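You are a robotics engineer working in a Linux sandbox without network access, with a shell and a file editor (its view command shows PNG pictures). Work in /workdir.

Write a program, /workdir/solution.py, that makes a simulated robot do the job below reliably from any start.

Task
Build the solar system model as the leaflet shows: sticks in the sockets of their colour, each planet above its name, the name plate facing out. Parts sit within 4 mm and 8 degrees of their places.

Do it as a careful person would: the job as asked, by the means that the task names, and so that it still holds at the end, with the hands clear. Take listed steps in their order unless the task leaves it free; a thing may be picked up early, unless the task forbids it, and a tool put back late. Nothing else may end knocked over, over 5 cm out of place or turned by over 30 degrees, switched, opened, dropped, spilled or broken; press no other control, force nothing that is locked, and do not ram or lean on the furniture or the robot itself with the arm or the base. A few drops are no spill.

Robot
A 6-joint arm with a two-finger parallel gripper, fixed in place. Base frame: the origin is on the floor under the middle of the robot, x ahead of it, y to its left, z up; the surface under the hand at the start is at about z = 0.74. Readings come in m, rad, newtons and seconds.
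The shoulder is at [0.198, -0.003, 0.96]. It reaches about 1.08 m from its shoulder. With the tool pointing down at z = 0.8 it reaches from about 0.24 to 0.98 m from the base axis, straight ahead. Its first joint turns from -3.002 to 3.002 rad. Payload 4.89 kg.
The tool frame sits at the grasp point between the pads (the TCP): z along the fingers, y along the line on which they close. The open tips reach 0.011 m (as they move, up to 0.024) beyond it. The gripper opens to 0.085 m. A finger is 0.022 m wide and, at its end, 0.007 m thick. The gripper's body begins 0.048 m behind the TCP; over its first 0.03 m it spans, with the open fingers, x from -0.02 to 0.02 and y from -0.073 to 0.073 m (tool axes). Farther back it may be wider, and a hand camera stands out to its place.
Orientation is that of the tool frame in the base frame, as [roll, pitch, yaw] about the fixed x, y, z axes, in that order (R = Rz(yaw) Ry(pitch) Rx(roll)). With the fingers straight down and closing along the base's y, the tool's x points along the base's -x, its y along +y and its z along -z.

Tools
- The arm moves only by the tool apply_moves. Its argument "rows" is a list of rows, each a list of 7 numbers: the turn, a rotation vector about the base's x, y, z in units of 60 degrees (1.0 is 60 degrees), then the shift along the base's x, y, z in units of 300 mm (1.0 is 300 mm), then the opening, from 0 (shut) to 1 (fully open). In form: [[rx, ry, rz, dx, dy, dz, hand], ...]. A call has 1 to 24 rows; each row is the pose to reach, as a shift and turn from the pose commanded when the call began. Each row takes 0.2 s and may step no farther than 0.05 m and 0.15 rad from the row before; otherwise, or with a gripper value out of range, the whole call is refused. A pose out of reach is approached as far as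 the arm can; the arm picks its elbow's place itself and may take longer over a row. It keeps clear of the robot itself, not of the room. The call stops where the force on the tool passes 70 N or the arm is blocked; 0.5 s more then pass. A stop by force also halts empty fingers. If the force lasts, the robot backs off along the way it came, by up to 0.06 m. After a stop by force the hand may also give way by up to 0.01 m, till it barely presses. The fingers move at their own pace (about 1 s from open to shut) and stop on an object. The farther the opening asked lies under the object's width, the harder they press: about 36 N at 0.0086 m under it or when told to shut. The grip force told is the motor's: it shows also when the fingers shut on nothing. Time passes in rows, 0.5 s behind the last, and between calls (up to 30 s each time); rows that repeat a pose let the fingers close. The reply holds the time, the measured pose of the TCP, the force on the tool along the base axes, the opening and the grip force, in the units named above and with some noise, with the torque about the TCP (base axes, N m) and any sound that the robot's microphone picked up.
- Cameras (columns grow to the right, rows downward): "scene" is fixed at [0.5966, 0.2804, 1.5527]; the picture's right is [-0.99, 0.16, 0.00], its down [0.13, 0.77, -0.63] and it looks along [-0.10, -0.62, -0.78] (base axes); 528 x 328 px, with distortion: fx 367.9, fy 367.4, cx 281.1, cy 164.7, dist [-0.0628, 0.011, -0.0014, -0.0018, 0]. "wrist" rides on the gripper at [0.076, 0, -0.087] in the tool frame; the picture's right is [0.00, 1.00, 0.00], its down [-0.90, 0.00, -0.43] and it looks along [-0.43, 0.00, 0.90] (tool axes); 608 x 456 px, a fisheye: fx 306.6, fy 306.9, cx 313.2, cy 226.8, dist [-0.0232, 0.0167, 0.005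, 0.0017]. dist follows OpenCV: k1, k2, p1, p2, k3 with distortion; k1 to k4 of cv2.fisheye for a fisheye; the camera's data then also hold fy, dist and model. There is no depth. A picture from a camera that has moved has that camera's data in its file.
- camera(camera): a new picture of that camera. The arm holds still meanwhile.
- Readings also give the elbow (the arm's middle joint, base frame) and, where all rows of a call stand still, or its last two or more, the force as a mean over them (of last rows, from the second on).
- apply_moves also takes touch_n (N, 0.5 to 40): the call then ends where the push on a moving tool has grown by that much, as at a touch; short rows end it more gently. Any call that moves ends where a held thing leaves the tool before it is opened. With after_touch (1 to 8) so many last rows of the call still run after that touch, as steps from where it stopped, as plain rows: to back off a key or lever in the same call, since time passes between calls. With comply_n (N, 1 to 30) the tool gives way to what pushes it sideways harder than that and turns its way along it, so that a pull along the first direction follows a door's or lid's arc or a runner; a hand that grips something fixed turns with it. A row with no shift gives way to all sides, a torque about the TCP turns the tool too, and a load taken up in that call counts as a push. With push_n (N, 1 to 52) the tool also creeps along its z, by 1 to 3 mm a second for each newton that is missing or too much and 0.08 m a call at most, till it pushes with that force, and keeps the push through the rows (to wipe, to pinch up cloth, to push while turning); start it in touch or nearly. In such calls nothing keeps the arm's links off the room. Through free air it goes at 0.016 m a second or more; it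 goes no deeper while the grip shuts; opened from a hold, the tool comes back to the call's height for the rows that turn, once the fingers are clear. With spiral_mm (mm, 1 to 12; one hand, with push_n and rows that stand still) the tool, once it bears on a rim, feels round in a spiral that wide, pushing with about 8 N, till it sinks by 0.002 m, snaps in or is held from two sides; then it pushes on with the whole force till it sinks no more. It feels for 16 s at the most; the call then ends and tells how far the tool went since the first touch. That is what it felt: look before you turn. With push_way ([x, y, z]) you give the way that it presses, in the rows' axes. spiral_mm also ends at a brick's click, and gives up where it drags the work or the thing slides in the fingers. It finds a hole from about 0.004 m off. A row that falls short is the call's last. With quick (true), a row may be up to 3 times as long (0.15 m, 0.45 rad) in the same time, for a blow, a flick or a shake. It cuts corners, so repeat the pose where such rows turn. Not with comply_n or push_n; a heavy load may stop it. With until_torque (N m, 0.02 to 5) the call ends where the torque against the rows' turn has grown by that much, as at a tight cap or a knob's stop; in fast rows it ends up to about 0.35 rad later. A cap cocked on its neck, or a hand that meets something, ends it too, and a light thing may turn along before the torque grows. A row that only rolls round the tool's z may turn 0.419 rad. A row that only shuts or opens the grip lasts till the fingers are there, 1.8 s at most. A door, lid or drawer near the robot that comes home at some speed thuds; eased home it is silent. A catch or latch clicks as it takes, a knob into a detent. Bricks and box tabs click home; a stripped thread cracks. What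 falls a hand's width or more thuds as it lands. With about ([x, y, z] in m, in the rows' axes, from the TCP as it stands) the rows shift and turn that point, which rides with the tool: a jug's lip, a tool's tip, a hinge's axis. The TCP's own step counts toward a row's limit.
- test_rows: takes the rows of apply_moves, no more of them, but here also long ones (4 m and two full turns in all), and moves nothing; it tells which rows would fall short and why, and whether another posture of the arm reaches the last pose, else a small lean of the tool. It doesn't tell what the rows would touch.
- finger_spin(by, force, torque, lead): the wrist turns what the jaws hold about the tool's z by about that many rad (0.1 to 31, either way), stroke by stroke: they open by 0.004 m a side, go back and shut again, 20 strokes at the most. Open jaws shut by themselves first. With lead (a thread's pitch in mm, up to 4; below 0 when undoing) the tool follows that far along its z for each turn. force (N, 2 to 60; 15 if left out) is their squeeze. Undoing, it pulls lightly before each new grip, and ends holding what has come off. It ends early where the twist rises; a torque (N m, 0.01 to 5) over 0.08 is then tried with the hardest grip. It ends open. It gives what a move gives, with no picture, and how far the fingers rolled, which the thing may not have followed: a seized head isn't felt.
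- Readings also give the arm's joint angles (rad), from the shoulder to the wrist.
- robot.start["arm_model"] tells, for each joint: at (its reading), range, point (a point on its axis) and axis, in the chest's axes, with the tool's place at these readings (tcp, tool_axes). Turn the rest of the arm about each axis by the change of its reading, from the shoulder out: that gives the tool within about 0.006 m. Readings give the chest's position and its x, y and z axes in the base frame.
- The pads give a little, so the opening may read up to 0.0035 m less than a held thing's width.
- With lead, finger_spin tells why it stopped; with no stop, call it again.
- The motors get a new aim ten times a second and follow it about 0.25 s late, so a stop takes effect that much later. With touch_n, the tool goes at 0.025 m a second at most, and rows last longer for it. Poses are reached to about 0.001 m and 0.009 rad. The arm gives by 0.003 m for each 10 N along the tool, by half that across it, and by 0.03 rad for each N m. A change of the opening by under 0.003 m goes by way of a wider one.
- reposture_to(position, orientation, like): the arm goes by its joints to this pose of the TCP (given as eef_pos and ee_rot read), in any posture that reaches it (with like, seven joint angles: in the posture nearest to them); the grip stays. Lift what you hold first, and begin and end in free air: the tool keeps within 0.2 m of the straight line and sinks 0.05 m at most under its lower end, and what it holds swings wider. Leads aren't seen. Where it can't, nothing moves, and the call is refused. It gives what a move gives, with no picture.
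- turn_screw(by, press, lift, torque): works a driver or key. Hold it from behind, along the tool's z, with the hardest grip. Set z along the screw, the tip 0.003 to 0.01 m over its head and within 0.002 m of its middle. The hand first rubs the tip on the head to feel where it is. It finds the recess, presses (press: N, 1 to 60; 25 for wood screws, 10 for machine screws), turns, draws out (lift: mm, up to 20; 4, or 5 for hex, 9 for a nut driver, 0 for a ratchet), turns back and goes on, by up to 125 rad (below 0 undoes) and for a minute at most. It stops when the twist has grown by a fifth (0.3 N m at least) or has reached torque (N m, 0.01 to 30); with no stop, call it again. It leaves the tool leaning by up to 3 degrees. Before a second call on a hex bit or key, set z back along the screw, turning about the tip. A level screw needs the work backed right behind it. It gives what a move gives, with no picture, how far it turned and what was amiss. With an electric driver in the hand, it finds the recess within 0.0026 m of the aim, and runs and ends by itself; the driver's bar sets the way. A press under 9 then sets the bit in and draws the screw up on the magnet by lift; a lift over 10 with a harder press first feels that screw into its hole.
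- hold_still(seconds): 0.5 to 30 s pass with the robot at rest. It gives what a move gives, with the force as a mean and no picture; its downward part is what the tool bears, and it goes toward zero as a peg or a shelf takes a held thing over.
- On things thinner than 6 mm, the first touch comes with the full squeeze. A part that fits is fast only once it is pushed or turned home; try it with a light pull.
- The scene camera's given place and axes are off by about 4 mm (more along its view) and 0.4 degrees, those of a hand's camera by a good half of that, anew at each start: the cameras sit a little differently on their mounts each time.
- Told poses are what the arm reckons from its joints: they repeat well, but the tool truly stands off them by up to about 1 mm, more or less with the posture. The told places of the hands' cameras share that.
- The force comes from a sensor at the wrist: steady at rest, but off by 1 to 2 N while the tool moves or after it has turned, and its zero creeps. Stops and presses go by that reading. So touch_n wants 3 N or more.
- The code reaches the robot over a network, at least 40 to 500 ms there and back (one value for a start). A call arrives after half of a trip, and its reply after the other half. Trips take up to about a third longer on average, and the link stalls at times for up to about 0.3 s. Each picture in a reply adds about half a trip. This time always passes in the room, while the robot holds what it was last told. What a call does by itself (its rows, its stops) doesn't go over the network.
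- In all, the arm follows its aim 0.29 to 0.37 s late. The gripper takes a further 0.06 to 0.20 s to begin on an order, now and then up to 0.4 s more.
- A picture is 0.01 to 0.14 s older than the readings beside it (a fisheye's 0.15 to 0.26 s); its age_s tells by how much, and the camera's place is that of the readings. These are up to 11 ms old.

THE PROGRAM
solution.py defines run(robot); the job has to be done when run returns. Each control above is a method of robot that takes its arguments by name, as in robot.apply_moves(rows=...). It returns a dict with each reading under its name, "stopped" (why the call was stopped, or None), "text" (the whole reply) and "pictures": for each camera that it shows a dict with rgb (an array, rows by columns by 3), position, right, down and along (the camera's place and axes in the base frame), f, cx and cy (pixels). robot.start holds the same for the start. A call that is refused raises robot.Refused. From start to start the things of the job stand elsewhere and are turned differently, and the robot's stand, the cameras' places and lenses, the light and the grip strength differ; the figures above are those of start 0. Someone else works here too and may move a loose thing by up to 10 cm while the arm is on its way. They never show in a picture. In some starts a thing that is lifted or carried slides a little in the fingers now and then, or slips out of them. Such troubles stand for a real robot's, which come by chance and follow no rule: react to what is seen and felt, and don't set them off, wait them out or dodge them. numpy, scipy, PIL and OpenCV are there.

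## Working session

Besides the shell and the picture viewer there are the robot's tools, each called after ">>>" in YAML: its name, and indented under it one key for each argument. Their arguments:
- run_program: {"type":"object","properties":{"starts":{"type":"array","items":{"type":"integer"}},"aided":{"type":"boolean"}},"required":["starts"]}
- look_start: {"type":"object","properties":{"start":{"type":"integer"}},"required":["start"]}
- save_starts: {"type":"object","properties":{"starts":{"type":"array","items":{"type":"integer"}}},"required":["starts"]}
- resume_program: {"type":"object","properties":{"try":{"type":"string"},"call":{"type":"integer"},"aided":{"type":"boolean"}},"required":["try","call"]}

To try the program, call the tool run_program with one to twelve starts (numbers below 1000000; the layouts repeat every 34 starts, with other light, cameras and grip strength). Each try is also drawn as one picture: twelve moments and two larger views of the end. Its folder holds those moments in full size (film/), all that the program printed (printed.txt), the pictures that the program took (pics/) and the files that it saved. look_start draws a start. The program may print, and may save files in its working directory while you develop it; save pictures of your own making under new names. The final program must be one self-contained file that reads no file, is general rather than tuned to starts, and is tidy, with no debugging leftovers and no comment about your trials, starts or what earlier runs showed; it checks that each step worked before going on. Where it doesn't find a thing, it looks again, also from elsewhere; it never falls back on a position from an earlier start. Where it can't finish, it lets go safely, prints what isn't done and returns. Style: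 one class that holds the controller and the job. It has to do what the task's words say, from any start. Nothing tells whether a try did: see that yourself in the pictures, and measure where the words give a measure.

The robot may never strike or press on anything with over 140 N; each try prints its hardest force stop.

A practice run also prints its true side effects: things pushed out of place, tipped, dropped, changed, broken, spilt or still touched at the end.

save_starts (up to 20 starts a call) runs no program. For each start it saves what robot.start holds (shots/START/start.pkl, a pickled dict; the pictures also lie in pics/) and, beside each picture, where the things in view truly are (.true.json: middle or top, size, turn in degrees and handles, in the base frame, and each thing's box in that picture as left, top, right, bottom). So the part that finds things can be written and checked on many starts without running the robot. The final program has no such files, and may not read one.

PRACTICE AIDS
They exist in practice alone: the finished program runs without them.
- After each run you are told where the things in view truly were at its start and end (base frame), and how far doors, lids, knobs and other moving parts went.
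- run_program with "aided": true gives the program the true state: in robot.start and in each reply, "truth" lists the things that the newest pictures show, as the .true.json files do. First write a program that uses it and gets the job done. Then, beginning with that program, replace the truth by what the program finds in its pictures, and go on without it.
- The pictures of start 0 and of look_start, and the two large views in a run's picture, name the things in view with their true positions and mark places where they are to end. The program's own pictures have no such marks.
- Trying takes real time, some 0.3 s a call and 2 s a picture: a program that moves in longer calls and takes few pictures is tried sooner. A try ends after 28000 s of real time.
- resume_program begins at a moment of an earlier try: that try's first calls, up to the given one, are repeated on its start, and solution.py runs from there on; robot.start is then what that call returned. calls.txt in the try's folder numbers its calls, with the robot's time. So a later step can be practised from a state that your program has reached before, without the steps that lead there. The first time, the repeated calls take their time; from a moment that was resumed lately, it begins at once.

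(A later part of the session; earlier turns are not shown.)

```bash
cd /workdir && cat src/60_parts.py src/62_axis.py src/65_study.py
```

```text
    # ------------------------------------------------------------------ finding and measuring the parts

    def list_parts(self):
        """The parts in the order of the leaflet. Those that the kit keeps in a holder are expected there."""
        cups = {colour: [(x, y) for c, x, y in CUPS if c == colour] for colour in STICKS}
        rack, tray = self.things["rack"], self.things["tray"]

        def part(kind, name, colour, seat, radius, half, centre=None, axes=np.eye(3)):
            return Bag(kind=kind, name=name, colour=colour, seat=seat, radius=radius, half=half, centre=centre, axes=axes,
                       views=[], not_at=[], kept=centre is not None, doubted=False, done=False)

        def stick(seat):
            colour = SOCKETS[seat][2]
            radius, length = STICKS[colour]
            centre = self.place_in(rack, [*cups[colour].pop(), BOARD_Z + length / 2])
            return part("stick", f"{colour} stick of {seat}", colour, seat, radius, length / 2, centre)

        def ball(seat):
            colour, radius, _ = BALLS[seat]
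            return part("ball", seat, colour, seat, radius, np.sqrt(radius ** 2 - FLAT_RADIUS ** 2))

        planets = ("Mars", "Mercury", "Earth", "Venus", "Saturn", "Jupiter", "Neptune", "Uranus")
        ring = part("ring", "ring", "cream", "Saturn", RING_OUTER, RING_THICKNESS / 2, self.place_in(tray, [0, PEDESTAL_Y, 0.7585]))
        plate = part("plate", "name plate", "white", None, PLATE[0] / 2, PLATE[2] / 2,
                     self.place_in(rack, [0, HOLDER_Y, BOARD_Z + PLATE[2] / 2]), self.spin(rack[2]))
        return [*map(stick, planets), *map(ball, planets), ring, stick("Sun"), ball("Sun"), plate]

    def part_outline(self, part, centre, axes, eye):
        axis = axes[:, 2]
        if part.kind == "stick":
            half = (part.half - STICK_BEVEL) * axis
            return self.rod_outline(centre - half, centre + half, 0.95 * part.radius, eye, 20)
        if part.kind == "plate":
            outline = self.box_outline(centre, axes, PLATE, np.where((eye - part.centre) @ part.axes > 0, 1, -1))
            if part.kept or part.done:
                outline[:, 6] = outline[:, 2] > centre[2] - 0.002
            return outline
        facing = axis if (eye - part.centre) @ part.axes[:, 2] > 0 else -axis
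        if part.kind == "ring":
            far = centre - eye
            return np.vstack([self.arc(centre + part.half * facing, facing, RING_OUTER, 24, far, 1.5),
                              self.arc(centre - part.half * facing, facing, RING_OUTER, 24, -far, 1.5),
                              self.arc(centre + part.half * facing, -facing, RING_INNER, 16, -far, 1.5)])
        outline = self.ball_outline(centre, part.radius, eye)
        if part.name != "Saturn":
            return outline
        middle = centre - COLLAR_DROP * axis
        collar = self.arc(middle, facing, COLLAR_RADIUS, 48)
        rays = self.unit(outline[:, :3] - eye)
        crossings = eye + rays * ((middle - eye) @ axis / (rays @ axis + 1e-9))[:, None]
        outline[:, 6] = np.linalg.norm(crossings - middle, axis=1) > COLLAR_RADIUS
        collar[:, 6] = self.in_sight(eye, 2 * collar[:, :3] - eye, np.array([[*centre, part.radius]]))
        return np.vstack([outline, collar])

    def fit_part(self, part, views, shift, turn=(1e-3, 1e-3, 1e-3), reach=0.004, frame=np.eye(3), pivot=None):
        """A copy of the part, fitted to the views. It may shift along the frame's axes and turn about them by so much."""
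        pivot = part.centre if pivot is None else pivot

        def pose(x):
            change = self.turn(frame @ x[3:])
            return pivot + change @ (part.centre - pivot) + frame @ x[:3], change @ part.axes

        spheres = self.obstacles(part.name)
        apart = np.linalg.norm(spheres[:, :3] - part.centre, axis=1)
        spheres = spheres[(apart < 0.2) & (spheres[:, 2] > part.centre[2] - max(part.half, part.radius))]
        fit = self.fit(views, lambda x, eye: [(self.part_outline(part, *pose(x), eye), part.colour)],
                       np.zeros(6), [*shift, *turn], reach, spheres)
        centre, axes = pose(fit.values)
        return self.altered(part, centre=centre, axes=axes, share=fit.share, contrast=fit.contrast)

    def part_patterns(self, part):
        """The ways in which a part may lie, lean or stand: (marks, height of its centre over the ground, axes, yaws to try)."""
        radius, colour = part.radius, part.colour

        def circle(size, count=12, height=0.0):
            return self.arc(height * UP, UP, size, count)[:, :3]

        def rim(width, height):
            return self.polygon(self.corners(width, height, 0), 7)[:, [0, 2, 1]]

        if part.kind == "ball":
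            inner, outer = circle(0.7 * radius, 12, radius), circle(radius + 0.007, 20, radius)
            marks = [(colour, 0.3, circle(0.35 * radius, 12, radius)), (colour, 0.7, inner), (colour, -1, outer),
                     ("foreign", 0.2, inner), ("foreign", -0.3, outer)]
            return [(marks, radius - 0.0005, np.eye(3), [0])]
        if part.kind == "ring":
            inner, outer = circle(0.025, 20), np.vstack([circle(0.035, 20), circle(0.013)])
        elif part.kind == "plate":
            inner, outer = rim(0.06, 0.024), rim(0.08, 0.044)
        else:
            inner = np.linspace(-0.9, 0.9, 9)[:, None] * part.half * UP
            outer = np.vstack([inner + [side * (radius + 0.006), 0, 0] for side in (1, -1)] + [inner[::8] * 1.3] * 2)
        patterns = []
        for tilt in np.radians([0, 25, 47, 68, 90]):
            axes = self.turn([tilt, 0, 0])
            height = self.height_of(part, axes)
            marks = [(colour, weight, spots @ axes.T + height * UP) for weight, spots in ((1, inner), (-1, outer))]
            patterns.append((marks, height, axes, np.radians(np.arange(0, 360, 8))))
        return patterns

    def height_of(self, part, axes):
        """How high a part's centre is over its lowest point."""
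        spheres = self.part_spheres(self.altered(part, centre=np.zeros(3), axes=axes))
        return (spheres[:, 3] - spheres[:, 2]).max()

    def unexplained(self, view, part):
        """The view without the other parts, the sockets, the leaflet and the bin."""
        spheres = self.obstacles(part.name, "rack", "tray")
        spheres = spheres[np.abs(spheres[:, 2] + spheres[:, 3] - DISC_Z) > 1e-3 + abs(self.things["base"][3])]
        eye, frame = self.camera_pose(view)
        spheres = spheres[self.unit(spheres[:, :3] - eye) @ frame[:, 2] > 0.3]
        sizes = 1.1 * view.lens["f"] * spheres[:, 3] / np.linalg.norm(spheres[:, :3] - eye, axis=1) + 1
        free = view.free.copy()
        for (u, v), size in zip(self.project(view, spheres[:, :3]), sizes):
            cv2.circle(free, (round(u), round(v)), round(size), 0, -1)
        return self.altered(view, free=free)

    def peg_at(self, spot):
        """The top of the tray's peg at this spot, or None."""
        pegs = self.place_in(self.things["tray"], [(x, y, PEG_Z) for x, y in PEGS])
        return next((peg for peg in pegs if np.linalg.norm(peg[:2] - spot[:2]) < 0.009), None)

    def resting_centre(self, part, spot, height):
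        """Where the centre of a part at this spot lies: at this height over the ground, or on a peg of the tray."""
        peg = self.peg_at(spot) if part.kind == "ball" else None
        if peg is None:
            return np.append(spot[:2], self.ground(spot[:3]) + height)
        return peg + (part.half - BALLS[part.name][2]) * UP

    def find_part(self, part, views, centre, span, least=0.15):
        """Searches the views for a part around a place and notes the likeliest pose. Tells whether there was one."""
        def allowed(places):
            free = self.inside("table", places) > 0
            for name in self.things.keys() & {"leaflet", "bin"}:
                free &= self.inside(name, places) < -0.004
            for spot in part.not_at:
                free &= np.linalg.norm(places[..., :2] - spot[:2], axis=-1) > 0.015
            return free

        masked, best = [self.unexplained(view, part) for view in views], None
        for marks, height, axes, yaws in self.part_patterns(part):
            for pose, score in self.search(masked, marks, centre, span, yaws, 0.004, 4, allowed):
                if score > 0.12:
                    guess = self.altered(part, centre=self.resting_centre(part, pose, height), axes=self.spin(pose[2]) @ axes)
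                    near = sorted(views, key=lambda view: np.linalg.norm(self.camera_pose(view)[0] - guess.centre))[:3]
                    rise, turn = (0.001, 1e-3) if part.kind == "ball" else (0.003, 0.1)
                    found = self.fit_part(guess, near, (0.005, 0.005, rise), (turn,) * 3, 0.006)
                    found.merit = found.share * (score + max(found.contrast, 0))
                    self.note("   candidate", part.name, found.centre, score, found.share, found.contrast, found.merit)
                    if best is None or found.merit > best.merit:
                        best = found
        if best is None or best.merit < least:
            return False
        part.centre, part.axes = best.centre, best.axes
        return True


    # ------------------------------------------------------------------ which way round a part lies

    @staticmethod
    def directions(count):
        """Directions spread evenly over the sphere, from the top down."""
        z, angle = 1 - (2 * np.arange(count) + 1) / count, np.pi * (3 - 5 ** 0.5) * np.arange(count)
        return np.column_stack([np.sqrt(1 - z * z) * np.cos(angle), np.sqrt(1 - z * z) * np.sin(angle), z])

    def surface(self, view, part, spots, normals):
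        """The light and colour at spots on a part, and how squarely the view shows each (0 if it is hidden)."""
        eye, pixels = self.camera_pose(view)[0], self.project(view, spots)
        facing = np.maximum((self.unit(eye - spots) * normals).sum(-1), 0) * (self.sample(view.free, pixels) > 0.9)
        spheres, ray = self.obstacles(part.name), self.unit(part.centre - eye)
        spheres = spheres[np.linalg.norm(np.cross(spheres[:, :3] - eye, ray), axis=1) < spheres[:, 3] + 1.2 * part.radius]
        facing[facing > 0] *= self.in_sight(eye, spots[facing > 0], spheres + [0, 0, 0, 0.001])
        return self.sample(view.light, pixels), self.sample(view.chroma, pixels) - self.tint, facing

    def pole_marks(self, part, views, poles):
        """For directions from a ball's centre: how much it looks like the hole there, like a white cap, and how well it is seen."""
        first = self.unit(np.cross(poles, [0.31, 0.9, 0.3]))
        angles = np.arange(8)[:, None] * np.pi / 4
        around = np.cos(angles) * first[:, None] + np.sin(angles) * np.cross(poles, first)[:, None]
        bore, poles = STICKS[SOCKETS[part.name][2]][0], poles[:, None]
        wide = min((bore + 0.004) / part.radius, 0.75)
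        normals = wide * around + np.sqrt(1 - wide ** 2) * poles
        inner = part.centre + part.half * poles + bore * around * np.tile([[0.3], [0.75]], (4, 1))
        hole, cap, shown = 0.0, 0.0, 0.0
        for view in views:
            light, chroma, facing = self.surface(view, part, inner, poles)
            light_around, chroma_around, facing_around = self.surface(view, part, part.centre + part.radius * normals, normals)
            visible = facing_around > 0.2
            weight = np.maximum(facing.min(1) - 0.25, 0) * (visible.sum(1) > 3)
            darker = light_around - light.mean(1, keepdims=True)
            change = np.linalg.norm(chroma_around - chroma.mean(1, keepdims=True), axis=2)
            bare = np.clip(2 + 8 * chroma[..., 0].mean(1), 0, 1)[:, None]
            for_hole = np.sort(np.where(visible, darker + bare * np.minimum(change, 0.5), 9), axis=1)[:, 1]
            for_cap = np.exp(-(np.linalg.norm(chroma[:, ::2] - COLOURS["white"], axis=2).mean(1) / 0.25) ** 2)
            for_cap *= np.sort(np.where(visible, change * (darker < 0), 9), axis=1)[:, 1] > 0.3
            hole, cap, shown = hole + weight * for_hole, cap + weight * for_cap, shown + weight
        return hole / (shown + 0.1), cap / (shown + 0.1), shown

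    def band_axis(self, part, views):
        """The upper pole of a ball's painted bands, and the share of the pattern on it that they explain."""
        normals, patterns = [], []
        for view in views:
            spots = self.directions(5000)
            light, chroma, facing = self.surface(view, part, part.centre + part.radius * spots, spots)
            spots, values = spots[facing > 0.4], np.column_stack([light, 1.5 * chroma])[facing > 0.4]
            if len(spots) > 200:
                x, y, z = spots.T
                smooth = np.column_stack([x ** a * y ** b * z ** c for a in range(5) for b in range(5 - a) for c in range(5 - a - b)])
                values = values - smooth @ np.linalg.lstsq(smooth, values, rcond=1e-4)[0]
                normals.append(spots)
                patterns.append(np.clip(values / values.std(), -2.5, 2.5))
        if not normals:
            return UP, 0.0
        normals, patterns = np.vstack(normals), np.vstack(patterns)

        def explained(axis):
            zones = (np.arccos(np.clip(normals @ axis, -1, 1)) / 0.06).astype(int)
            return sum((np.bincount(zones, values) ** 2 / (np.bincount(zones) + 20)).sum() for values in patterns.T)

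        axis = max(self.directions(1600)[:800], key=explained)
        axis = max(self.unit(axis + 0.06 * self.directions(60) * np.linspace(0.2, 1, 3)[:, None, None]).reshape(-1, 3), key=explained)
        return axis * np.sign(axis[2]), explained(axis) / (patterns ** 2).sum()

    def ball_axis(self, part, views):
        """The direction from a ball's hole to its top, and whether the views leave no doubt of it."""
        if self.peg_at(part.centre) is not None:
            return UP, True
        poles = self.directions(3000)[:2300]
        hole, cap, shown = self.pole_marks(part, views, poles)
        pole, share = self.band_axis(part, views) if part.name in BANDED else (UP, 0.0)
        self.note("    marks", hole.max(), -poles[hole.argmax()], cap.max(), poles[cap.argmax()], share, pole)
        if share > 0.2:
            ends = [(end, poles @ end > np.cos(0.17)) for end in (pole, -pole) if end[2] > -0.45]
            for end, near in ends:
                if hole[near].max() > 0.55:
                    return -end, True
            for end, near in ends:
                if shown[near].min() > 0.35 and hole[near].max() < 0.4:
                    return end, True
            return pole, False
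        if part.name == "Earth" and cap.max() > 0.55:
            return poles[cap.argmax()], True
        if hole.max() > 0.62:
            return -poles[hole.argmax()], True
        if len(views) == 1:
            return part.axes[:, 2], False
        over_flat = part.centre[2] - self.ground(part.centre) - part.half
        if over_flat < max(0.55 * (part.radius - part.half), 0.0012) and not part.doubted:
            return UP, False
        hidden = shown + 0.05 * poles @ part.axes[:, 2] + 9 * (np.abs(poles[:, 2] + 0.4) > 0.03)
        return -poles[hidden.argmin()], False

    def plate_axes(self, part, views):
        """The plate's axes with its text upright on the face toward -y; if no text shows, it is on a face that is not seen."""
        strip = np.array([(x, -PLATE[1] / 2, z) for x in np.linspace(-0.025, 0.025, 40) for z in (0.0045, 0.006, 0.0075)])
        ways = sorted((part.axes * signs for signs in ((1, 1, 1), (-1, -1, 1), (-1, 1, -1), (1, -1, -1))), key=lambda axes: axes[2, 2] < -0.5)
        inks = np.full(4, 0.1)
        for number, axes in enumerate(ways):
            seen = [self.surface(view, part, part.centre + strip @ axes.T, -axes[:, 1]) for view in views]
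            inks[number] = max((light[facing > 0.3].std() for light, _, facing in seen if (facing > 0.3).mean() > 0.6), default=0.1)
        self.note("    ink", inks)
        return ways[inks.argmax()]

    @staticmethod
    def is_seen(fitted):
        return fitted.share > 0.35 and fitted.contrast > 0.05 and fitted.share + fitted.contrast > 0.7

    def look_at(self, part, headings, pitch, slant):
        """A close picture of a part, which lies at this slant from the fingers' direction; None if there is no room."""
        others, options = self.obstacles(part.name), []
        boxes = self.hand_boxes(FULL_GAP)
        for rank, distance in enumerate((0.165, 0.19, 0.22, 0.26, 0.31)):
            for heading in headings:
                for cost, tilt in ((0, pitch), (1.5, pitch - 0.25), (2, pitch + 0.2)):
                    axes = self.downward(heading, tilt)
                    eye = part.centre - distance * axes @ [-np.sin(slant), 0, np.cos(slant)]
                    option = Bag(position=eye - axes @ CAMERA, axes=axes, gap=FULL_GAP, boxes=boxes, cost=cost + 0.4 * rank)
                    if self.headroom(option.position, axes, boxes) > 0.018 and self.in_sight(eye, part.centre[None], others)[0]:
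                        options.append(option)
        return self.go_over(self.ranked(options, self.obstacles(), 0.012, 0.02), 0) and self.look()

    def refit(self, part, views, reach):
        """Brings a ball's pose up to date from the views. Tells whether it is seen, and whether its top is known."""
        shift = (0.005, 0.005, 0.002 if len(views) == 1 else 0.004)
        fitted = self.fit_part(part, views, shift, reach=reach)
        for _ in range(3 if part.name == "Saturn" else 1):
            axis, sure = self.ball_axis(fitted, views)
            fitted.axes = self.settled(part, axis)
            fitted = self.fit_part(fitted, views, shift, reach=0.004)
        self.note("  refit", part.name, len(views), fitted.centre, fitted.axes[:, 2], sure, fitted.share, fitted.contrast)
        if self.is_seen(fitted):
            part.centre, part.axes = fitted.centre, fitted.axes
        return self.is_seen(fitted), sure

    def settled(self, part, axis):
        """The axes of a ball that is left with its top this way: it drops on to its flat foot if that is nearly down."""
        return self.swing(UP, UP if axis[2] > part.half / part.radius else axis)

    def carve(self, part, views):
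        """A copy of the part, posed along the space that all the views show in its colour."""
        step, size = 0.0025, max(part.half, part.radius)
        points = np.array([self.plane(part.centre, int(size / step) + 10, step, z) for z in TABLE_Z + np.arange(0.001, 0.03 + 2 * size, step)])
        total, weights = 0.4 * np.log(0.1), 0.4
        for view in views:
            pixels = self.project(view, points.reshape(len(points), -1, 3))
            weight = self.sample(self.unexplained(view, part).free, pixels)
            total, weights = total + weight * np.log(0.05 + self.sample(self.likeness(view, part.colour), pixels)), weights + weight
        solid = np.exp(total / weights).reshape(points.shape[:3]) * (points[..., 2] > self.ground(points))
        inside = solid >= 0.5 * solid.max()
        lumps = ndimage.label(ndimage.binary_dilation(inside, iterations=3))[0][inside]
        spots = points[inside][lumps == np.bincount(lumps).argmax()]
        thin, _, long = np.linalg.eigh((spots - spots.mean(0)).T @ (spots - spots.mean(0)))[1].T
        axes = dict(stick=(thin, np.cross(long, thin), long), ring=(long, np.cross(thin, long), thin))
        axes = np.column_stack(axes.get(part.kind, (long, thin, np.cross(long, thin))))
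        return self.altered(part, centre=np.percentile(spots @ axes, [3, 97], axis=0).mean(0) @ axes.T, axes=axes)

    def footed(self, part):
        """A steep stick, slid along itself until its foot is on the ground; any other part as it is."""
        axis = part.axes[:, 2] * np.sign(part.axes[2, 2])
        if part.kind != "stick" or axis[2] < 0.8:
            return part
        foot = part.centre - part.half * axis
        return self.altered(part, centre=part.centre - axis * (foot[2] - self.ground(foot) - 0.001) / axis[2])

    def study_ball(self, part, views):
        """Adds pictures from the sides until it is plain where the ball's hole is. Tells whether the ball is seen."""
        seen = self.refit(part, views, 0.008)[0]
        if not seen and self.find_part(part, views, part.centre, 0.12):
            seen = self.refit(part, views, 0.005)[0]
        if seen:
            for view in self.side_views(part, part.axes[:, 2] * (-1 if part.name in BANDED and part.axes[2, 2] > 0 else 1)):
                views.append(view)
                seen, sure = self.refit(part, views, 0.004)
                if sure or not seen:
                    break
        return seen

    def study_shape(self, part, views):
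        """Adds pictures from all sides and fits a stick, the ring or the plate to them. Tells whether it is seen."""
        views += self.side_views(part, part.axes[:, 1] + 0.5 * part.axes[:, 0])
        guesses = [part, self.fit_part(part, views[:1], (0.005, 0.005, 0.001), (0.01, 0.01, 0.1), 0.008), self.carve(part, views)]
        fits = [self.fit_part(self.footed(guess), views, (0.004,) * 3, (0.1,) * 3, reach)
                for guess, reach in zip(guesses, (0.003, 0.003, 0.007))]
        for fitted in fits:
            self.note("  shape", part.name, len(views), fitted.centre, fitted.axes[:, 2], fitted.share, fitted.contrast)
        fitted = max(fits, key=lambda fit: fit.share + fit.contrast)
        fitted = self.fit_part(fitted, views, (0.002,) * 3, (0.05,) * 3, 0.002)
        if self.is_seen(fitted):
            part.centre, part.axes = fitted.centre, self.plate_axes(fitted, views) if part.kind == "plate" else fitted.axes
        return self.is_seen(fitted)

    def side_views(self, part, toward):
        """Pictures of a part from four sides, where there is room; the first looks this way unless that is steep."""
        first = np.arctan2(toward[1], toward[0]) if np.hypot(*toward[:2]) > 0.5 else self.lean_and_heading(self.position, self.axes)[1]
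        return filter(None, (self.look_at(part, first + np.radians([side, side - 20, side + 20]), 0.35, 0.65) for side in (0, 90, 180, 270)))

    def study(self, part):
        """Looks at a part from above and from the sides to tell exactly how it lies. Tells whether it is there."""
        expected, ball = part.centre, part.kind == "ball"
        views = [self.look_at(part, np.radians(np.arange(0, 360, 30)), 0, 0.3 if ball else 0.5) or self.view_from_above(expected)]
        if (self.study_ball if ball else self.study_shape)(part, views):
            part.views = views
            return True
        part.not_at += [expected, part.centre]
        return False
```

```bash
cd /workdir && cat src/70_hand.py
```

```text
    # ------------------------------------------------------------------ taking hold

    @staticmethod
    def grip_spots(part, axes):
        """Points of a part to have between the pads: rows of (point, how far the tips may pass it, whether it is near the top)."""
        along, _, axis = axes.T
        if part.kind == "stick":
            downs = [0.015] + [0.009, 0.003, *np.arange(0.023, part.half + 0.004, 0.008)] * int(abs(axis[2]) < 0.9)
            return [(part.centre + (part.half - down) * axis, min(0.018, 2 * part.half - 0.04), 0.005 < down < 0.02) for down in downs]
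        if part.kind == "plate":
            others = [(part.centre + shift * along, 0.005, False) for shift in (0, 0.022, -0.022)]
            return [(part.centre + (part.half - 0.007) * axis, 0.005, True)] + others
        return [(part.centre - COLLAR_DROP * axis * (part.name == "Saturn"), 0.012 if part.kind == "ball" else 0.006, True)]

    def gripping_boxes(self, width, gap):
        """The room that the hand takes while it shuts from this gap to this width."""
        return np.vstack([self.hand_boxes(width), self.hand_boxes(gap)[:8]])

    def grip_sides(self, part, axes):
        """The headings from which the pads meet a part squarely, each with the part's width there."""
        def across(direction, width):
            heading = np.arctan2(direction[1], direction[0]) + np.pi / 2
            return [(heading, width), (heading - np.pi, width)] if abs(direction[2]) < 0.3 else []

        if part.kind == "plate":
            return [side for direction, width in zip(axes.T, PLATE) for side in across(direction, width)]
        width = 2 * (COLLAR_RADIUS if part.name == "Saturn" else part.radius)
        headings = np.arctan2(axes[1, 2], axes[0, 2]) + np.radians(np.arange(0, 360, 15))
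        any_side = part.kind == "ball" and part.name != "Saturn"
        sides = [(heading, width) for heading in headings if any_side or abs(axes[:, 2] @ self.spin(heading)[:, 1]) < 0.15]
        return sides + (across(axes[:, 2], 2 * part.half) if part.kind == "stick" and part.half < 0.037 else [])

    def ends_of_grip(self, part, tool, inner, tips, near_top):
        """What can be done with a part whose axes in the hand are these: rows of (cost, upward, direct).

        Upward is the direction in the hand that will point up, and direct means straight to the part's place.
        Tips are the corners of a finger tip, from the part's centre. Only a grip near the top can stand a part up."""
        def lean(upward):
            pitch = np.arctan2(-upward[0], -upward[2])
            return abs(pitch) if PITCHES[0] - 0.03 < pitch < PITCHES[-1] + 0.03 and abs(upward[1]) < 0.3 else np.inf

        axis = inner[:, 2]
        if part.kind != "ball" or part.axes[2, 2] > 0.999:
            ends = [(lean(axis), axis, True), (4 + lean(axis), axis, False)] if near_top else []
            if part.kind == "stick":
                flat = self.unit(np.cross(axis, [0, 1, 0]) if abs(axis[1]) < 0.3 else tool[2])
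                ends += [(9 + 3 * lean(side), side, False) for side in (flat, -flat)]
            elif part.kind == "plate":
                ends += [(9 + 3 * lean(face), face, False) for face in (inner[:, 1], -inner[:, 1])]
            return [end for end in ends if end[0] < np.inf]
        pitches = np.linspace(PITCHES[0], PITCHES[-1], 96)
        upwards = np.column_stack([-np.sin(pitches), 0 * pitches, -np.cos(pitches)])
        tilts = np.arccos(np.clip(upwards @ axis, -1, 1))
        unreadable = (tilts < 1.3) * (part.name not in (*BANDED, "Earth"))
        costs = np.where(tilts < 0.6 * np.arcsin(FLAT_RADIUS / part.radius), 8 * tilts, 3 + 4 * tilts + 5 * unreadable)
        costs += 0.5 * np.abs(pitches) + 99 * ((upwards @ tips.T).min(1) < 0.0012 - part.radius)
        return [(costs.min(), upwards[costs.argmin()], False)]

    def grips(self, part):
        """The ways to take hold of a part, as options."""
        options = []
        for axes in [part.axes] + [part.axes * [1, -1, -1]] * (part.kind in ("stick", "ring")):
            for heading, width in self.grip_sides(part, axes):
                boxes = {gap: self.gripping_boxes(width, gap) for gap in (width + 0.012, width + 0.006)}
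                across = self.spin(heading)[:, 1]
                for number, (spot, deepest, near_top) in enumerate(self.grip_spots(part, axes)):
                    spot = spot - across * ((spot - part.centre) @ across)
                    extra = 0.5 * (width > 0.06) + bool(number) * (0.3 + 10 * np.linalg.norm(spot - part.centre))
                    for pitch in PITCHES if near_top else PITCHES[::2]:
                        tool = self.downward(heading, pitch)
                        for aside, depth, penalty in self.pad_spots(part, spot, deepest, pitch):
                            position = spot - tool @ [aside, 0, self.finger_reach(width) - depth]
                            tips = (spot - part.centre) @ tool + [(edge - aside, 0, depth) for edge in (-PAD_HALF, PAD_HALF)]
                            for cost, upward, direct in self.ends_of_grip(part, tool, tool.T @ axes, tips, near_top):
                                held = Bag(part=part, centre=(part.centre - position) @ tool, axes=tool.T @ axes, width=width,
                                           spot=(spot - position) @ tool, upward=upward, direct=direct)
                                cost += abs(pitch) + penalty + extra
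                                options += [Bag(position=position, axes=tool, boxes=boxes[gap], gap=gap, held=held, cost=cost + 0.7 * rank)
                                            for rank, gap in enumerate(boxes)]
        return options

    def pad_spots(self, part, spot, deepest, pitch):
        """Where on the pads a point can be taken with the tips above the ground: rows of (from the middle, from the tip, cost)."""
        height, slope = spot[2] - self.ground(spot) - 0.0012, abs(np.sin(pitch)) + 1e-9
        from_edge = PAD_HALF if part.kind == "ball" else np.clip(height / (2 * slope), 0, PAD_HALF)
        aside, most = np.sign(pitch) * (PAD_HALF - from_edge), min(deepest, (height - from_edge * slope) / np.cos(pitch))
        if most > 0.005:
            return [(aside, most, 0.0), (aside, 0.004, 0.8)] + [(aside, (most + 0.004) / 2, 0.3)] * int(most > 0.01)
        return [(aside, most, 0.0)] if most > 0.0035 or part.kind != "ball" else []

    def usable_grips(self, part, grips):
        """The grips, best first, that clear the table and let the hand get to the part's place too."""
        spheres = self.obstacles(part.name)
        for grip in self.ranked(grips, spheres):
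            if self.headroom(grip.position, grip.axes, grip.boxes) > 0.001:
                if not grip.held.direct or next(self.ranked(self.seat_options(grip.held), spheres), None):
                    yield grip

    def strokes(self, part, spheres):
        """Pushes on the end of a lying stick that bring it more into the open: rows of (gain, end, direction of the stick, stroke)."""
        around = spheres[spheres[:, 2] + spheres[:, 3] > part.centre[2]]

        def room(a, b):
            return (np.linalg.norm(np.linspace(a, b, 12)[:, None, :2] - around[:, :2], axis=2) - around[:, 3]).min(1)

        strokes = []
        for axis in (part.axes[:, 2], -part.axes[:, 2]):
            end, far, along = part.centre - part.half * axis, part.centre + part.half * axis, self.unit(axis * [1, 1, 0])
            before = room(end, far)
            for angle, length in product((-0.6, -0.3, 0, 0.3, 0.6), (0.025, 0.04, 0.06)):
                stroke = length * self.spin(angle) @ along
                new_far = end + along * (stroke @ along + np.sqrt(4 * part.half ** 2 - (length * np.sin(angle)) ** 2))
                after = room(end + stroke, new_far)
                free = min(after.min(), room(far, new_far).min()) > min(before.min(), part.radius) - 0.003
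                if free and self.inside("table", np.array([end + stroke, new_far])).min() > 0.03:
                    strokes.append((min(after.max(), 0.05) - before.max(), end, along, stroke))
        return [stroke for stroke in strokes if stroke[0] > 0.008]

    def nudge(self, part):
        """Pushes a lying stick into the open with the shut fingers. Tells whether there was a way to."""
        spheres, boxes, options = self.obstacles(part.name), self.hand_boxes(0), []
        for gain, end, along, stroke in self.strokes(part, spheres) if part.kind == "stick" and abs(part.axes[2, 2]) < 0.3 else []:
            for quarter, share in product(range(4), (-1, -0.5, 0, 0.5, 1)):
                axes = self.downward(np.arctan2(along[1], along[0]) + quarter * np.pi / 2)
                deep, wide = (0.0075, PAD_HALF) if quarter % 2 else (PAD_HALF, 0.0075)
                position = end - (deep + 0.005) * along + share * (wide - 0.001) * np.cross(UP, along)
                position[2] = max(self.ground(end) + 0.002, end[2] - part.radius) + self.finger_reach(0)
                way = np.linspace(position, position + stroke, 7)
                if all(self.clearance(spot, axes, boxes, spheres) > 0.001 and self.headroom(spot, axes, boxes) > 0.001 for spot in way):
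                    options.append(Bag(position=position, axes=axes, gap=0, boxes=boxes, cost=abs(share) - 200 * gain, stroke=stroke))
        option = self.go_over(self.ranked(options, spheres, ample=0.003), 0.03)
        if option is None:
            return False
        self.note("nudge", part.name, option.position, option.stroke, option.room)
        if self.slide(option.position, step=0.004, rest=1, touch_n=4):
            self.slide(option.position + option.stroke, step=0.003, touch_n=4)
            part.centre = part.centre + 0.7 * (self.position - option.position)
            self.slide(self.position - 0.003 * self.unit(option.stroke))
        self.slide(self.position + 0.03 * UP, step=0.008)
        return True

    def overhangs(self, other, part):
        """Whether the other part would be lifted along with this one."""
        upper, lower = self.part_spheres(other)[:, None], self.part_spheres(part)
        apart = np.linalg.norm(upper[..., :2] - lower[:, :2], axis=2) - upper[..., 3] - lower[:, 3]
        return other.kind != "stick" and ((apart < -0.003) & (upper[..., 2] > lower[:, 2] + lower[:, 3])).any()

    def blockers(self, part):
        """The fewest parts that have to go before this one can be taken, the last in the leaflet first."""
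        near = [other for other in self.parts
                if other is not part and other.centre is not None and np.linalg.norm(other.centre - part.centre) < 0.3]
        grips, choices = self.grips(part), [(0, [])]
        if not any(self.usable_grips(part, grips)):
            fixed = self.obstacles(*(other.name for other in self.parts))
            grips = [grip for grip in grips if not grip.held.direct and self.headroom(grip.position, grip.axes, grip.boxes) > 0.001]
            choices = [(grip.cost, [other for other in near if self.room(grip, self.part_spheres(other)) < 0.003])
                       for grip in islice(self.ranked(grips, fixed), 0, 1500, 3)] or choices

        def with_load(others):
            names = {other.name for other in near if self.overhangs(other, part)} | {other.name for other in others}
            for other in self.parts:
                if other.done and self.support(other) and self.support(other).name in names:
                    names.add(other.name)
            return [other for other in reversed(self.parts) if other.name in names]

        return with_load(min(choices, key=lambda choice: choice[0] + 5 * len(with_load(choice[1])))[1])

    def level_axes(self):
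        """The tool's axes with its lean taken out."""
        return self.swing(self.axes[:, 2], -UP) @ self.axes

    def measure_below(self, part):
        """Measures the part under the open hand. Gives it as it lies now, or None if it is not where it was."""
        view = self.look()
        turn = (1e-3,) * 3 if part.kind == "ball" else (0.01, 0.01, 0.03)
        fitted = self.fit_part(part, [view], (0.003, 0.003, 0.0002), turn, 0.006)
        shift = np.linalg.norm(fitted.centre - part.centre)
        self.note("  hover", fitted.centre, fitted.centre - part.centre, fitted.axes[:, 2], fitted.share, fitted.contrast)
        if not self.is_seen(fitted) or shift > 0.004:
            return None
        return self.fit_part(part, part.views + [view] * 2, (0.002,) * 3, turn, 0.002) if part.views and shift < 0.002 else fitted

    def reach_down(self, position, axes, to_ground):
        """Lowers the open hand to a grip; for a thin part, until the finger tips feel the ground. Tells whether it got there."""
        self.slide(np.append(position[:2], self.position[2]), axes)
        if self.slide(position + 0.004 * to_ground * UP, axes, step=0.005, touch_n=6) and to_ground:
            if not self.slide(position - 0.003 * UP, axes, step=0.0007, touch_n=3):
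                self.note("  ground", self.position - position, self.reading["wrist_force"])
                self.slide(self.position + 0.0004 * UP, axes)
        self.note("  at grip", self.position - position, self.reading["wrist_force"])
        return self.position[2] < position[2] + 0.002

    def pick(self, part):
        """Takes hold of a part and lifts it clear. Tells whether it is in the hand."""
        grip = self.go_over(self.usable_grips(part, self.grips(part)), 0.034 + (part.radius if part.kind == "ball" else 0.018))
        if grip is None:
            return False
        self.note("grip", part.name, grip.position, self.lean_and_heading(grip.position, grip.axes), "room", grip.room, "gap", grip.gap, "direct", grip.held.direct, grip.held.upward)
        fitted = self.measure_below(part)
        if fitted is None:
            return False
        change = fitted.axes @ part.axes.T
        spot = grip.position + grip.axes @ grip.held.spot
        position = grip.position + fitted.centre + change @ (spot - part.centre) - spot
        axes = self.spin(self.turn_vector(change)[2]) @ grip.axes
        inner = axes.T @ change @ grip.axes @ grip.held.axes
        part.centre, part.axes = fitted.centre, fitted.axes
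        if self.reach_down(position, axes, spot[2] - self.ground(spot) < 0.007):
            self.set_opening(0)
            self.note("  shut", self.reading["finger_gap"], self.reading["wrist_force"])
            if max(grip.held.width - 0.004, 0.002) < self.reading["finger_gap"] < grip.held.width + 0.002:
                self.held = self.squared(self.altered(grip.held, centre=(part.centre - self.position) @ self.axes, axes=inner))
            else:
                self.set_opening(grip.gap)
        part.views, part.kept = [], False
        self.slide(self.position + 0.025 * UP, step=0.008)
        return self.still_holding()

    def squared(self, held):
        """How a part sits once the pads have centred it and turned it flat against them."""
        if held.part.kind != "ball":
            lever, axis = (held.centre - held.spot) @ held.axes, held.axes[:, 2]
            if held.part.kind == "plate" or abs(axis[1]) > 0.7:
                axis = held.axes[:, np.abs(held.axes[1]).argmax()]
            held.axes = self.swing(axis, self.unit(axis * ([0, 1, 0] if abs(axis[1]) > 0.7 else [1, 0, 1]))) @ held.axes
            held.centre = held.spot + held.axes @ lever
        held.centre[1] = 0.0
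        return held

    def is_held(self, part):
        return self.held is not None and self.held.part is part

    def in_hand(self):
        """The held part, with its pose brought up to date."""
        part = self.held.part
        part.centre, part.axes = self.position + self.axes @ self.held.centre, self.axes @ self.held.axes
        return part

    def still_holding(self):
        if self.held is not None and self.reading["finger_gap"] < max(self.held.width - 0.006, 0.0015):
            self.note("lost", self.in_hand().name, self.position)
            self.lose()
        return self.held is not None

    def lose(self):
        """Notes that the held part has left the hand, to lie somewhere under it."""
        part = self.in_hand()
        part.centre[2] = self.ground(part.centre) + part.radius
        self.held = None

    def measure_held(self, view):
        """Measures how the held part sits between the fingers now; it may have slid down. Tells whether it was seen there."""
        part, held, fits = self.in_hand(), self.held, []
        turn = (1e-3,) * 3 if part.kind == "ball" else (0.008, 0.02, 0.005)
        pivot = self.position + self.axes @ held.spot
        for slid in (0, 0.006, 0.012, 0.018, 0.024, -0.006):
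            guess = self.altered(part, centre=part.centre - slid * UP)
            fitted = self.fit_part(guess, [view], (0.0005, 0.0006, 0.003), turn, 0.004, self.level_axes(), pivot)
            fits.append((fitted.share + fitted.contrast - 0.12 * bool(slid), fitted))
        fitted = max(fits, key=lambda fit: fit[0])[1]
        self.note("  held", (fitted.centre - part.centre) @ self.axes, self.turn_vector(fitted.axes @ part.axes.T) @ self.axes, fitted.share, fitted.contrast)
        if fitted.share + fitted.contrast < 0.65:
            return False
        held.centre, held.axes = (fitted.centre - self.position) @ self.axes, self.axes.T @ fitted.axes
        return True

    # ------------------------------------------------------------------ putting down

    def support(self, part):
        """The part that this one rests on in the model; None for the base."""
        kind = dict(ball="stick", ring="ball").get(part.kind)
        return next((other for other in self.parts if other.kind == kind and other.seat == part.seat), None)

    def seat(self, part):
        """Where a part belongs, and how far it sinks from where it may first touch."""
        base, under = self.things["base"], self.support(part)
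        if part.kind == "stick":
            return self.place_in(base, self.socket_spot(part.seat, SOCKET_FLOOR_Z + part.half)), RIM_Z - SOCKET_FLOOR_Z
        if part.kind == "plate":
            return self.place_in(base, [0, SLOT_Y, SOCKET_FLOOR_Z + part.half]), SLOT_Z - SOCKET_FLOOR_Z
        if part.kind == "ring":
            return under.centre, 0.012
        depth = BALLS[part.name][2]
        return under.centre + under.half * under.axes[:, 2] + (part.half - depth) * UP, depth

    def carrying_pose(self, held, centre, axes):
        """The tool's pose nearest to these axes that has the held part upright at this place."""
        if held.part.kind == "plate":
            axes = self.spin(self.things["base"][2]) @ held.axes.T
        else:
            axes = self.swing(axes @ held.axes[:, 2], UP) @ axes
        return centre - axes @ held.centre, axes

    def seat_options(self, held):
        centre = self.seat(held.part)[0]
        boxes = self.gripping_boxes(held.width, held.width + 0.008)
        headings = [0] if held.part.kind == "plate" else np.radians(np.arange(0, 360, 15))
        pitch = np.arctan2(-held.axes[0, 2], -held.axes[2, 2])
        poses = [self.carrying_pose(held, centre, self.downward(heading, pitch)) for heading in headings]
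        return [Bag(position=position, axes=axes, gap=0, boxes=boxes, cost=0) for position, axes in poses]

    def measure_support(self, part, view):
        """Measures the base and what the part is to rest on. Tells whether they are where they were."""
        fit = self.fit([view], lambda x, eye: self.thing_outline("base", x, eye), self.things["base"],
                       [0.002, 0.002, 0.01, 0.0001], 0.003, self.part_spheres(self.in_hand()))
        self.note("  base", fit.values - self.things["base"], fit.share)
        under = self.support(part)
        if under is None:
            if fit.share > 0.5:
                self.move_thing("base", fit.values)
            return fit.share > 0.5
        fitted = self.fit_seated(under, [view])
        self.note("  support", fitted.centre - under.centre, fitted.axes[:, 2], fitted.share, fitted.contrast)
        if self.is_seen(fitted):
            under.centre, under.axes = fitted.centre, fitted.axes
        return self.is_seen(fitted)

    def fit_seated(self, part, views):
        """Fits a part that sits in the model, where a stick may lean a little in its socket."""
        if part.kind == "stick":
            return self.fit_part(part, views, (0.0007, 0.0007, 0.0002), (0.02, 0.02, 1e-3), pivot=part.centre - part.half * part.axes[:, 2])
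        return self.fit_part(part, views, (0.002, 0.002, 0.0005), (1e-3,) * 3 if part.kind == "ball" else (0.03,) * 3)

    def press_home(self, position, axes, entry):
        """Lowers the held part into its place, trying beside it where it meets a rim. Tells whether it went in."""
        for aim in position + TRIALS @ self.level_axes()[:, :2].T:
            self.slide(np.append(aim[:2], self.position[2]), axes, step=0.005, rest=1)
            if self.position[2] > aim[2] + entry + 0.008:
                self.slide(aim + (entry + 0.003) * UP, axes, step=0.005, touch_n=5)
            self.note("  over", self.position - position - entry * UP, self.turn_vector(self.axes @ axes.T))
            self.slide(aim - 0.004 * UP, axes, step=0.002, touch_n=4)
            self.note("  touch", self.position - position, self.reading["wrist_force"])
            before, left = np.inf, self.position[2] - position[2]
            while self.still_holding() and 0.0015 < left < before - 0.0015:
                self.follow([(self.position, self.axes)], rest=6, push_n=8, push_way=[0, 0, -1])
                self.note("  push", self.position - position, self.reading["wrist_force"])
                before, left = left, self.position[2] - position[2]
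            if not self.still_holding():
                return False
            if left < entry - 0.004:
                self.slide(self.position + 0.0005 * UP)
                return True
            self.slide(self.position + 0.005 * UP, axes)
        return False

    def let_go(self):
        """Opens the hand a little and lifts it off the part."""
        part, width = self.in_hand(), self.held.width
        self.held = None
        self.set_opening(width + 0.008)
        top = self.part_spheres(part)[:, 2:].sum(1).max()
        self.slide(np.append(self.position[:2], max(top + 0.05, self.position[2] + 0.02)), step=0.012, rest=2)

    def insert(self, part):
        """Puts the held part in its place and lets go. Tells whether that was done."""
        for _ in range(2):
            entry = self.seat(part)[1]
            rise = entry + 0.022 + dict(stick=0.018 + 0.5 * part.half + part.radius, ball=part.radius, ring=0.01, plate=0)[part.kind]
            option = self.go_over(self.ranked(self.seat_options(self.held), self.obstacles()), rise)
            if option is None or not self.still_holding():
                return False
            self.note("seat", part.name, option.position, self.lean_and_heading(option.position, option.axes), "room", option.room)
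            view = self.look()
            if not self.measure_held(view):
                return False
            if self.measure_support(part, view):
                position, axes = self.carrying_pose(self.held, self.seat(part)[0], self.axes)
                if self.press_home(position, axes, entry):
                    self.let_go()
                    return True
                self.slide(position + rise * UP, axes, step=0.01)
            else:
                self.look_again()
            if not self.still_holding():
                return False
        return False

    def free_spots(self):
        """Places on the bare table with room all round, near the hand and well within reach."""
        places = self.plane(self.things["table"], 30, 0.02, TABLE_Z).reshape(-1, 3)
        places = places[self.inside("table", places) > 0.08]
        spheres = np.vstack([self.part_spheres(part) for part in self.parts if part.centre is not None and part is not self.held.part])
        room = (np.linalg.norm(places[:, None, :2] - spheres[:, :2], axis=2) - spheres[:, 3]).min(1)
        for name in self.things.keys() - {"table"}:
            room = np.minimum(room, -self.inside(name, places) + 0.025 * (name in ("rack", "tray")))
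        reach = np.linalg.norm(places[:, :2] - self.arm.hub[:2], axis=1)
        cost = (30 * np.maximum(0.09 - room, 0) + 10 * np.maximum(np.abs(reach - 0.58) - 0.17, 0) + 100 * (room < 0.05)
                + 1.5 * np.linalg.norm(places[:, :2] - self.position[:2], axis=1))
        spots = []
        for _ in range(5):
            spots.append((places[cost.argmin()], cost.min()))
            cost[np.linalg.norm(places - spots[-1][0], axis=1) < 0.06] = np.inf
        return spots

    def leaves_handy(self, option):
        """Whether the held part, if let go at this pose, can be taken again nearly as well as with nothing around it."""
        part = self.altered(self.held.part, centre=option.position + option.axes @ self.held.centre, axes=option.axes @ self.held.axes)
        if part.kind == "ball":
            part.axes = self.settled(part, part.axes[:, 2])
        grips = self.grips(part)
        least = min((grip.cost for grip in grips), default=0)
        return any(self.usable_grips(part, [grip for grip in grips if grip.cost < least + 0.6]))

    def set_down(self, upward):
        """Stands the held part on a free place of the table, with this direction in the hand pointing up."""
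        held, options = self.held, []
        tool = self.downward(0, np.arctan2(-upward[0], -upward[2]))
        tool = self.swing(tool @ upward, UP) @ tool
        boxes = self.gripping_boxes(held.width, held.width + 0.008)
        height = self.height_of(held.part, tool @ held.axes)
        for spot, cost in self.free_spots():
            for heading in np.radians(np.arange(0, 360, 20)):
                axes = self.spin(heading) @ tool
                options.append(Bag(position=spot + height * UP - axes @ held.centre, axes=axes, gap=0, boxes=boxes, cost=cost))
        options = list(islice(self.ranked(options, self.obstacles(), 0.005, 0.03), 60))
        option = self.go_over(filter(self.leaves_handy, options), 0.02) or self.held and self.go_over(options, 0.02)
        if option is None:
            return False
        self.note("set down", held.part.name, option.position, self.lean_and_heading(option.position, option.axes), option.room)
        lowest = option.position - min(0.006, self.headroom(option.position, option.axes, boxes) - 0.001) * UP
        if self.slide(lowest + 0.01 * UP, step=0.004, touch_n=4):
            self.slide(lowest, step=0.001, touch_n=3)
        self.note("  down", self.position - option.position, self.reading["wrist_force"])
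        if not self.still_holding():
            return False
        self.let_go()
        return True
```

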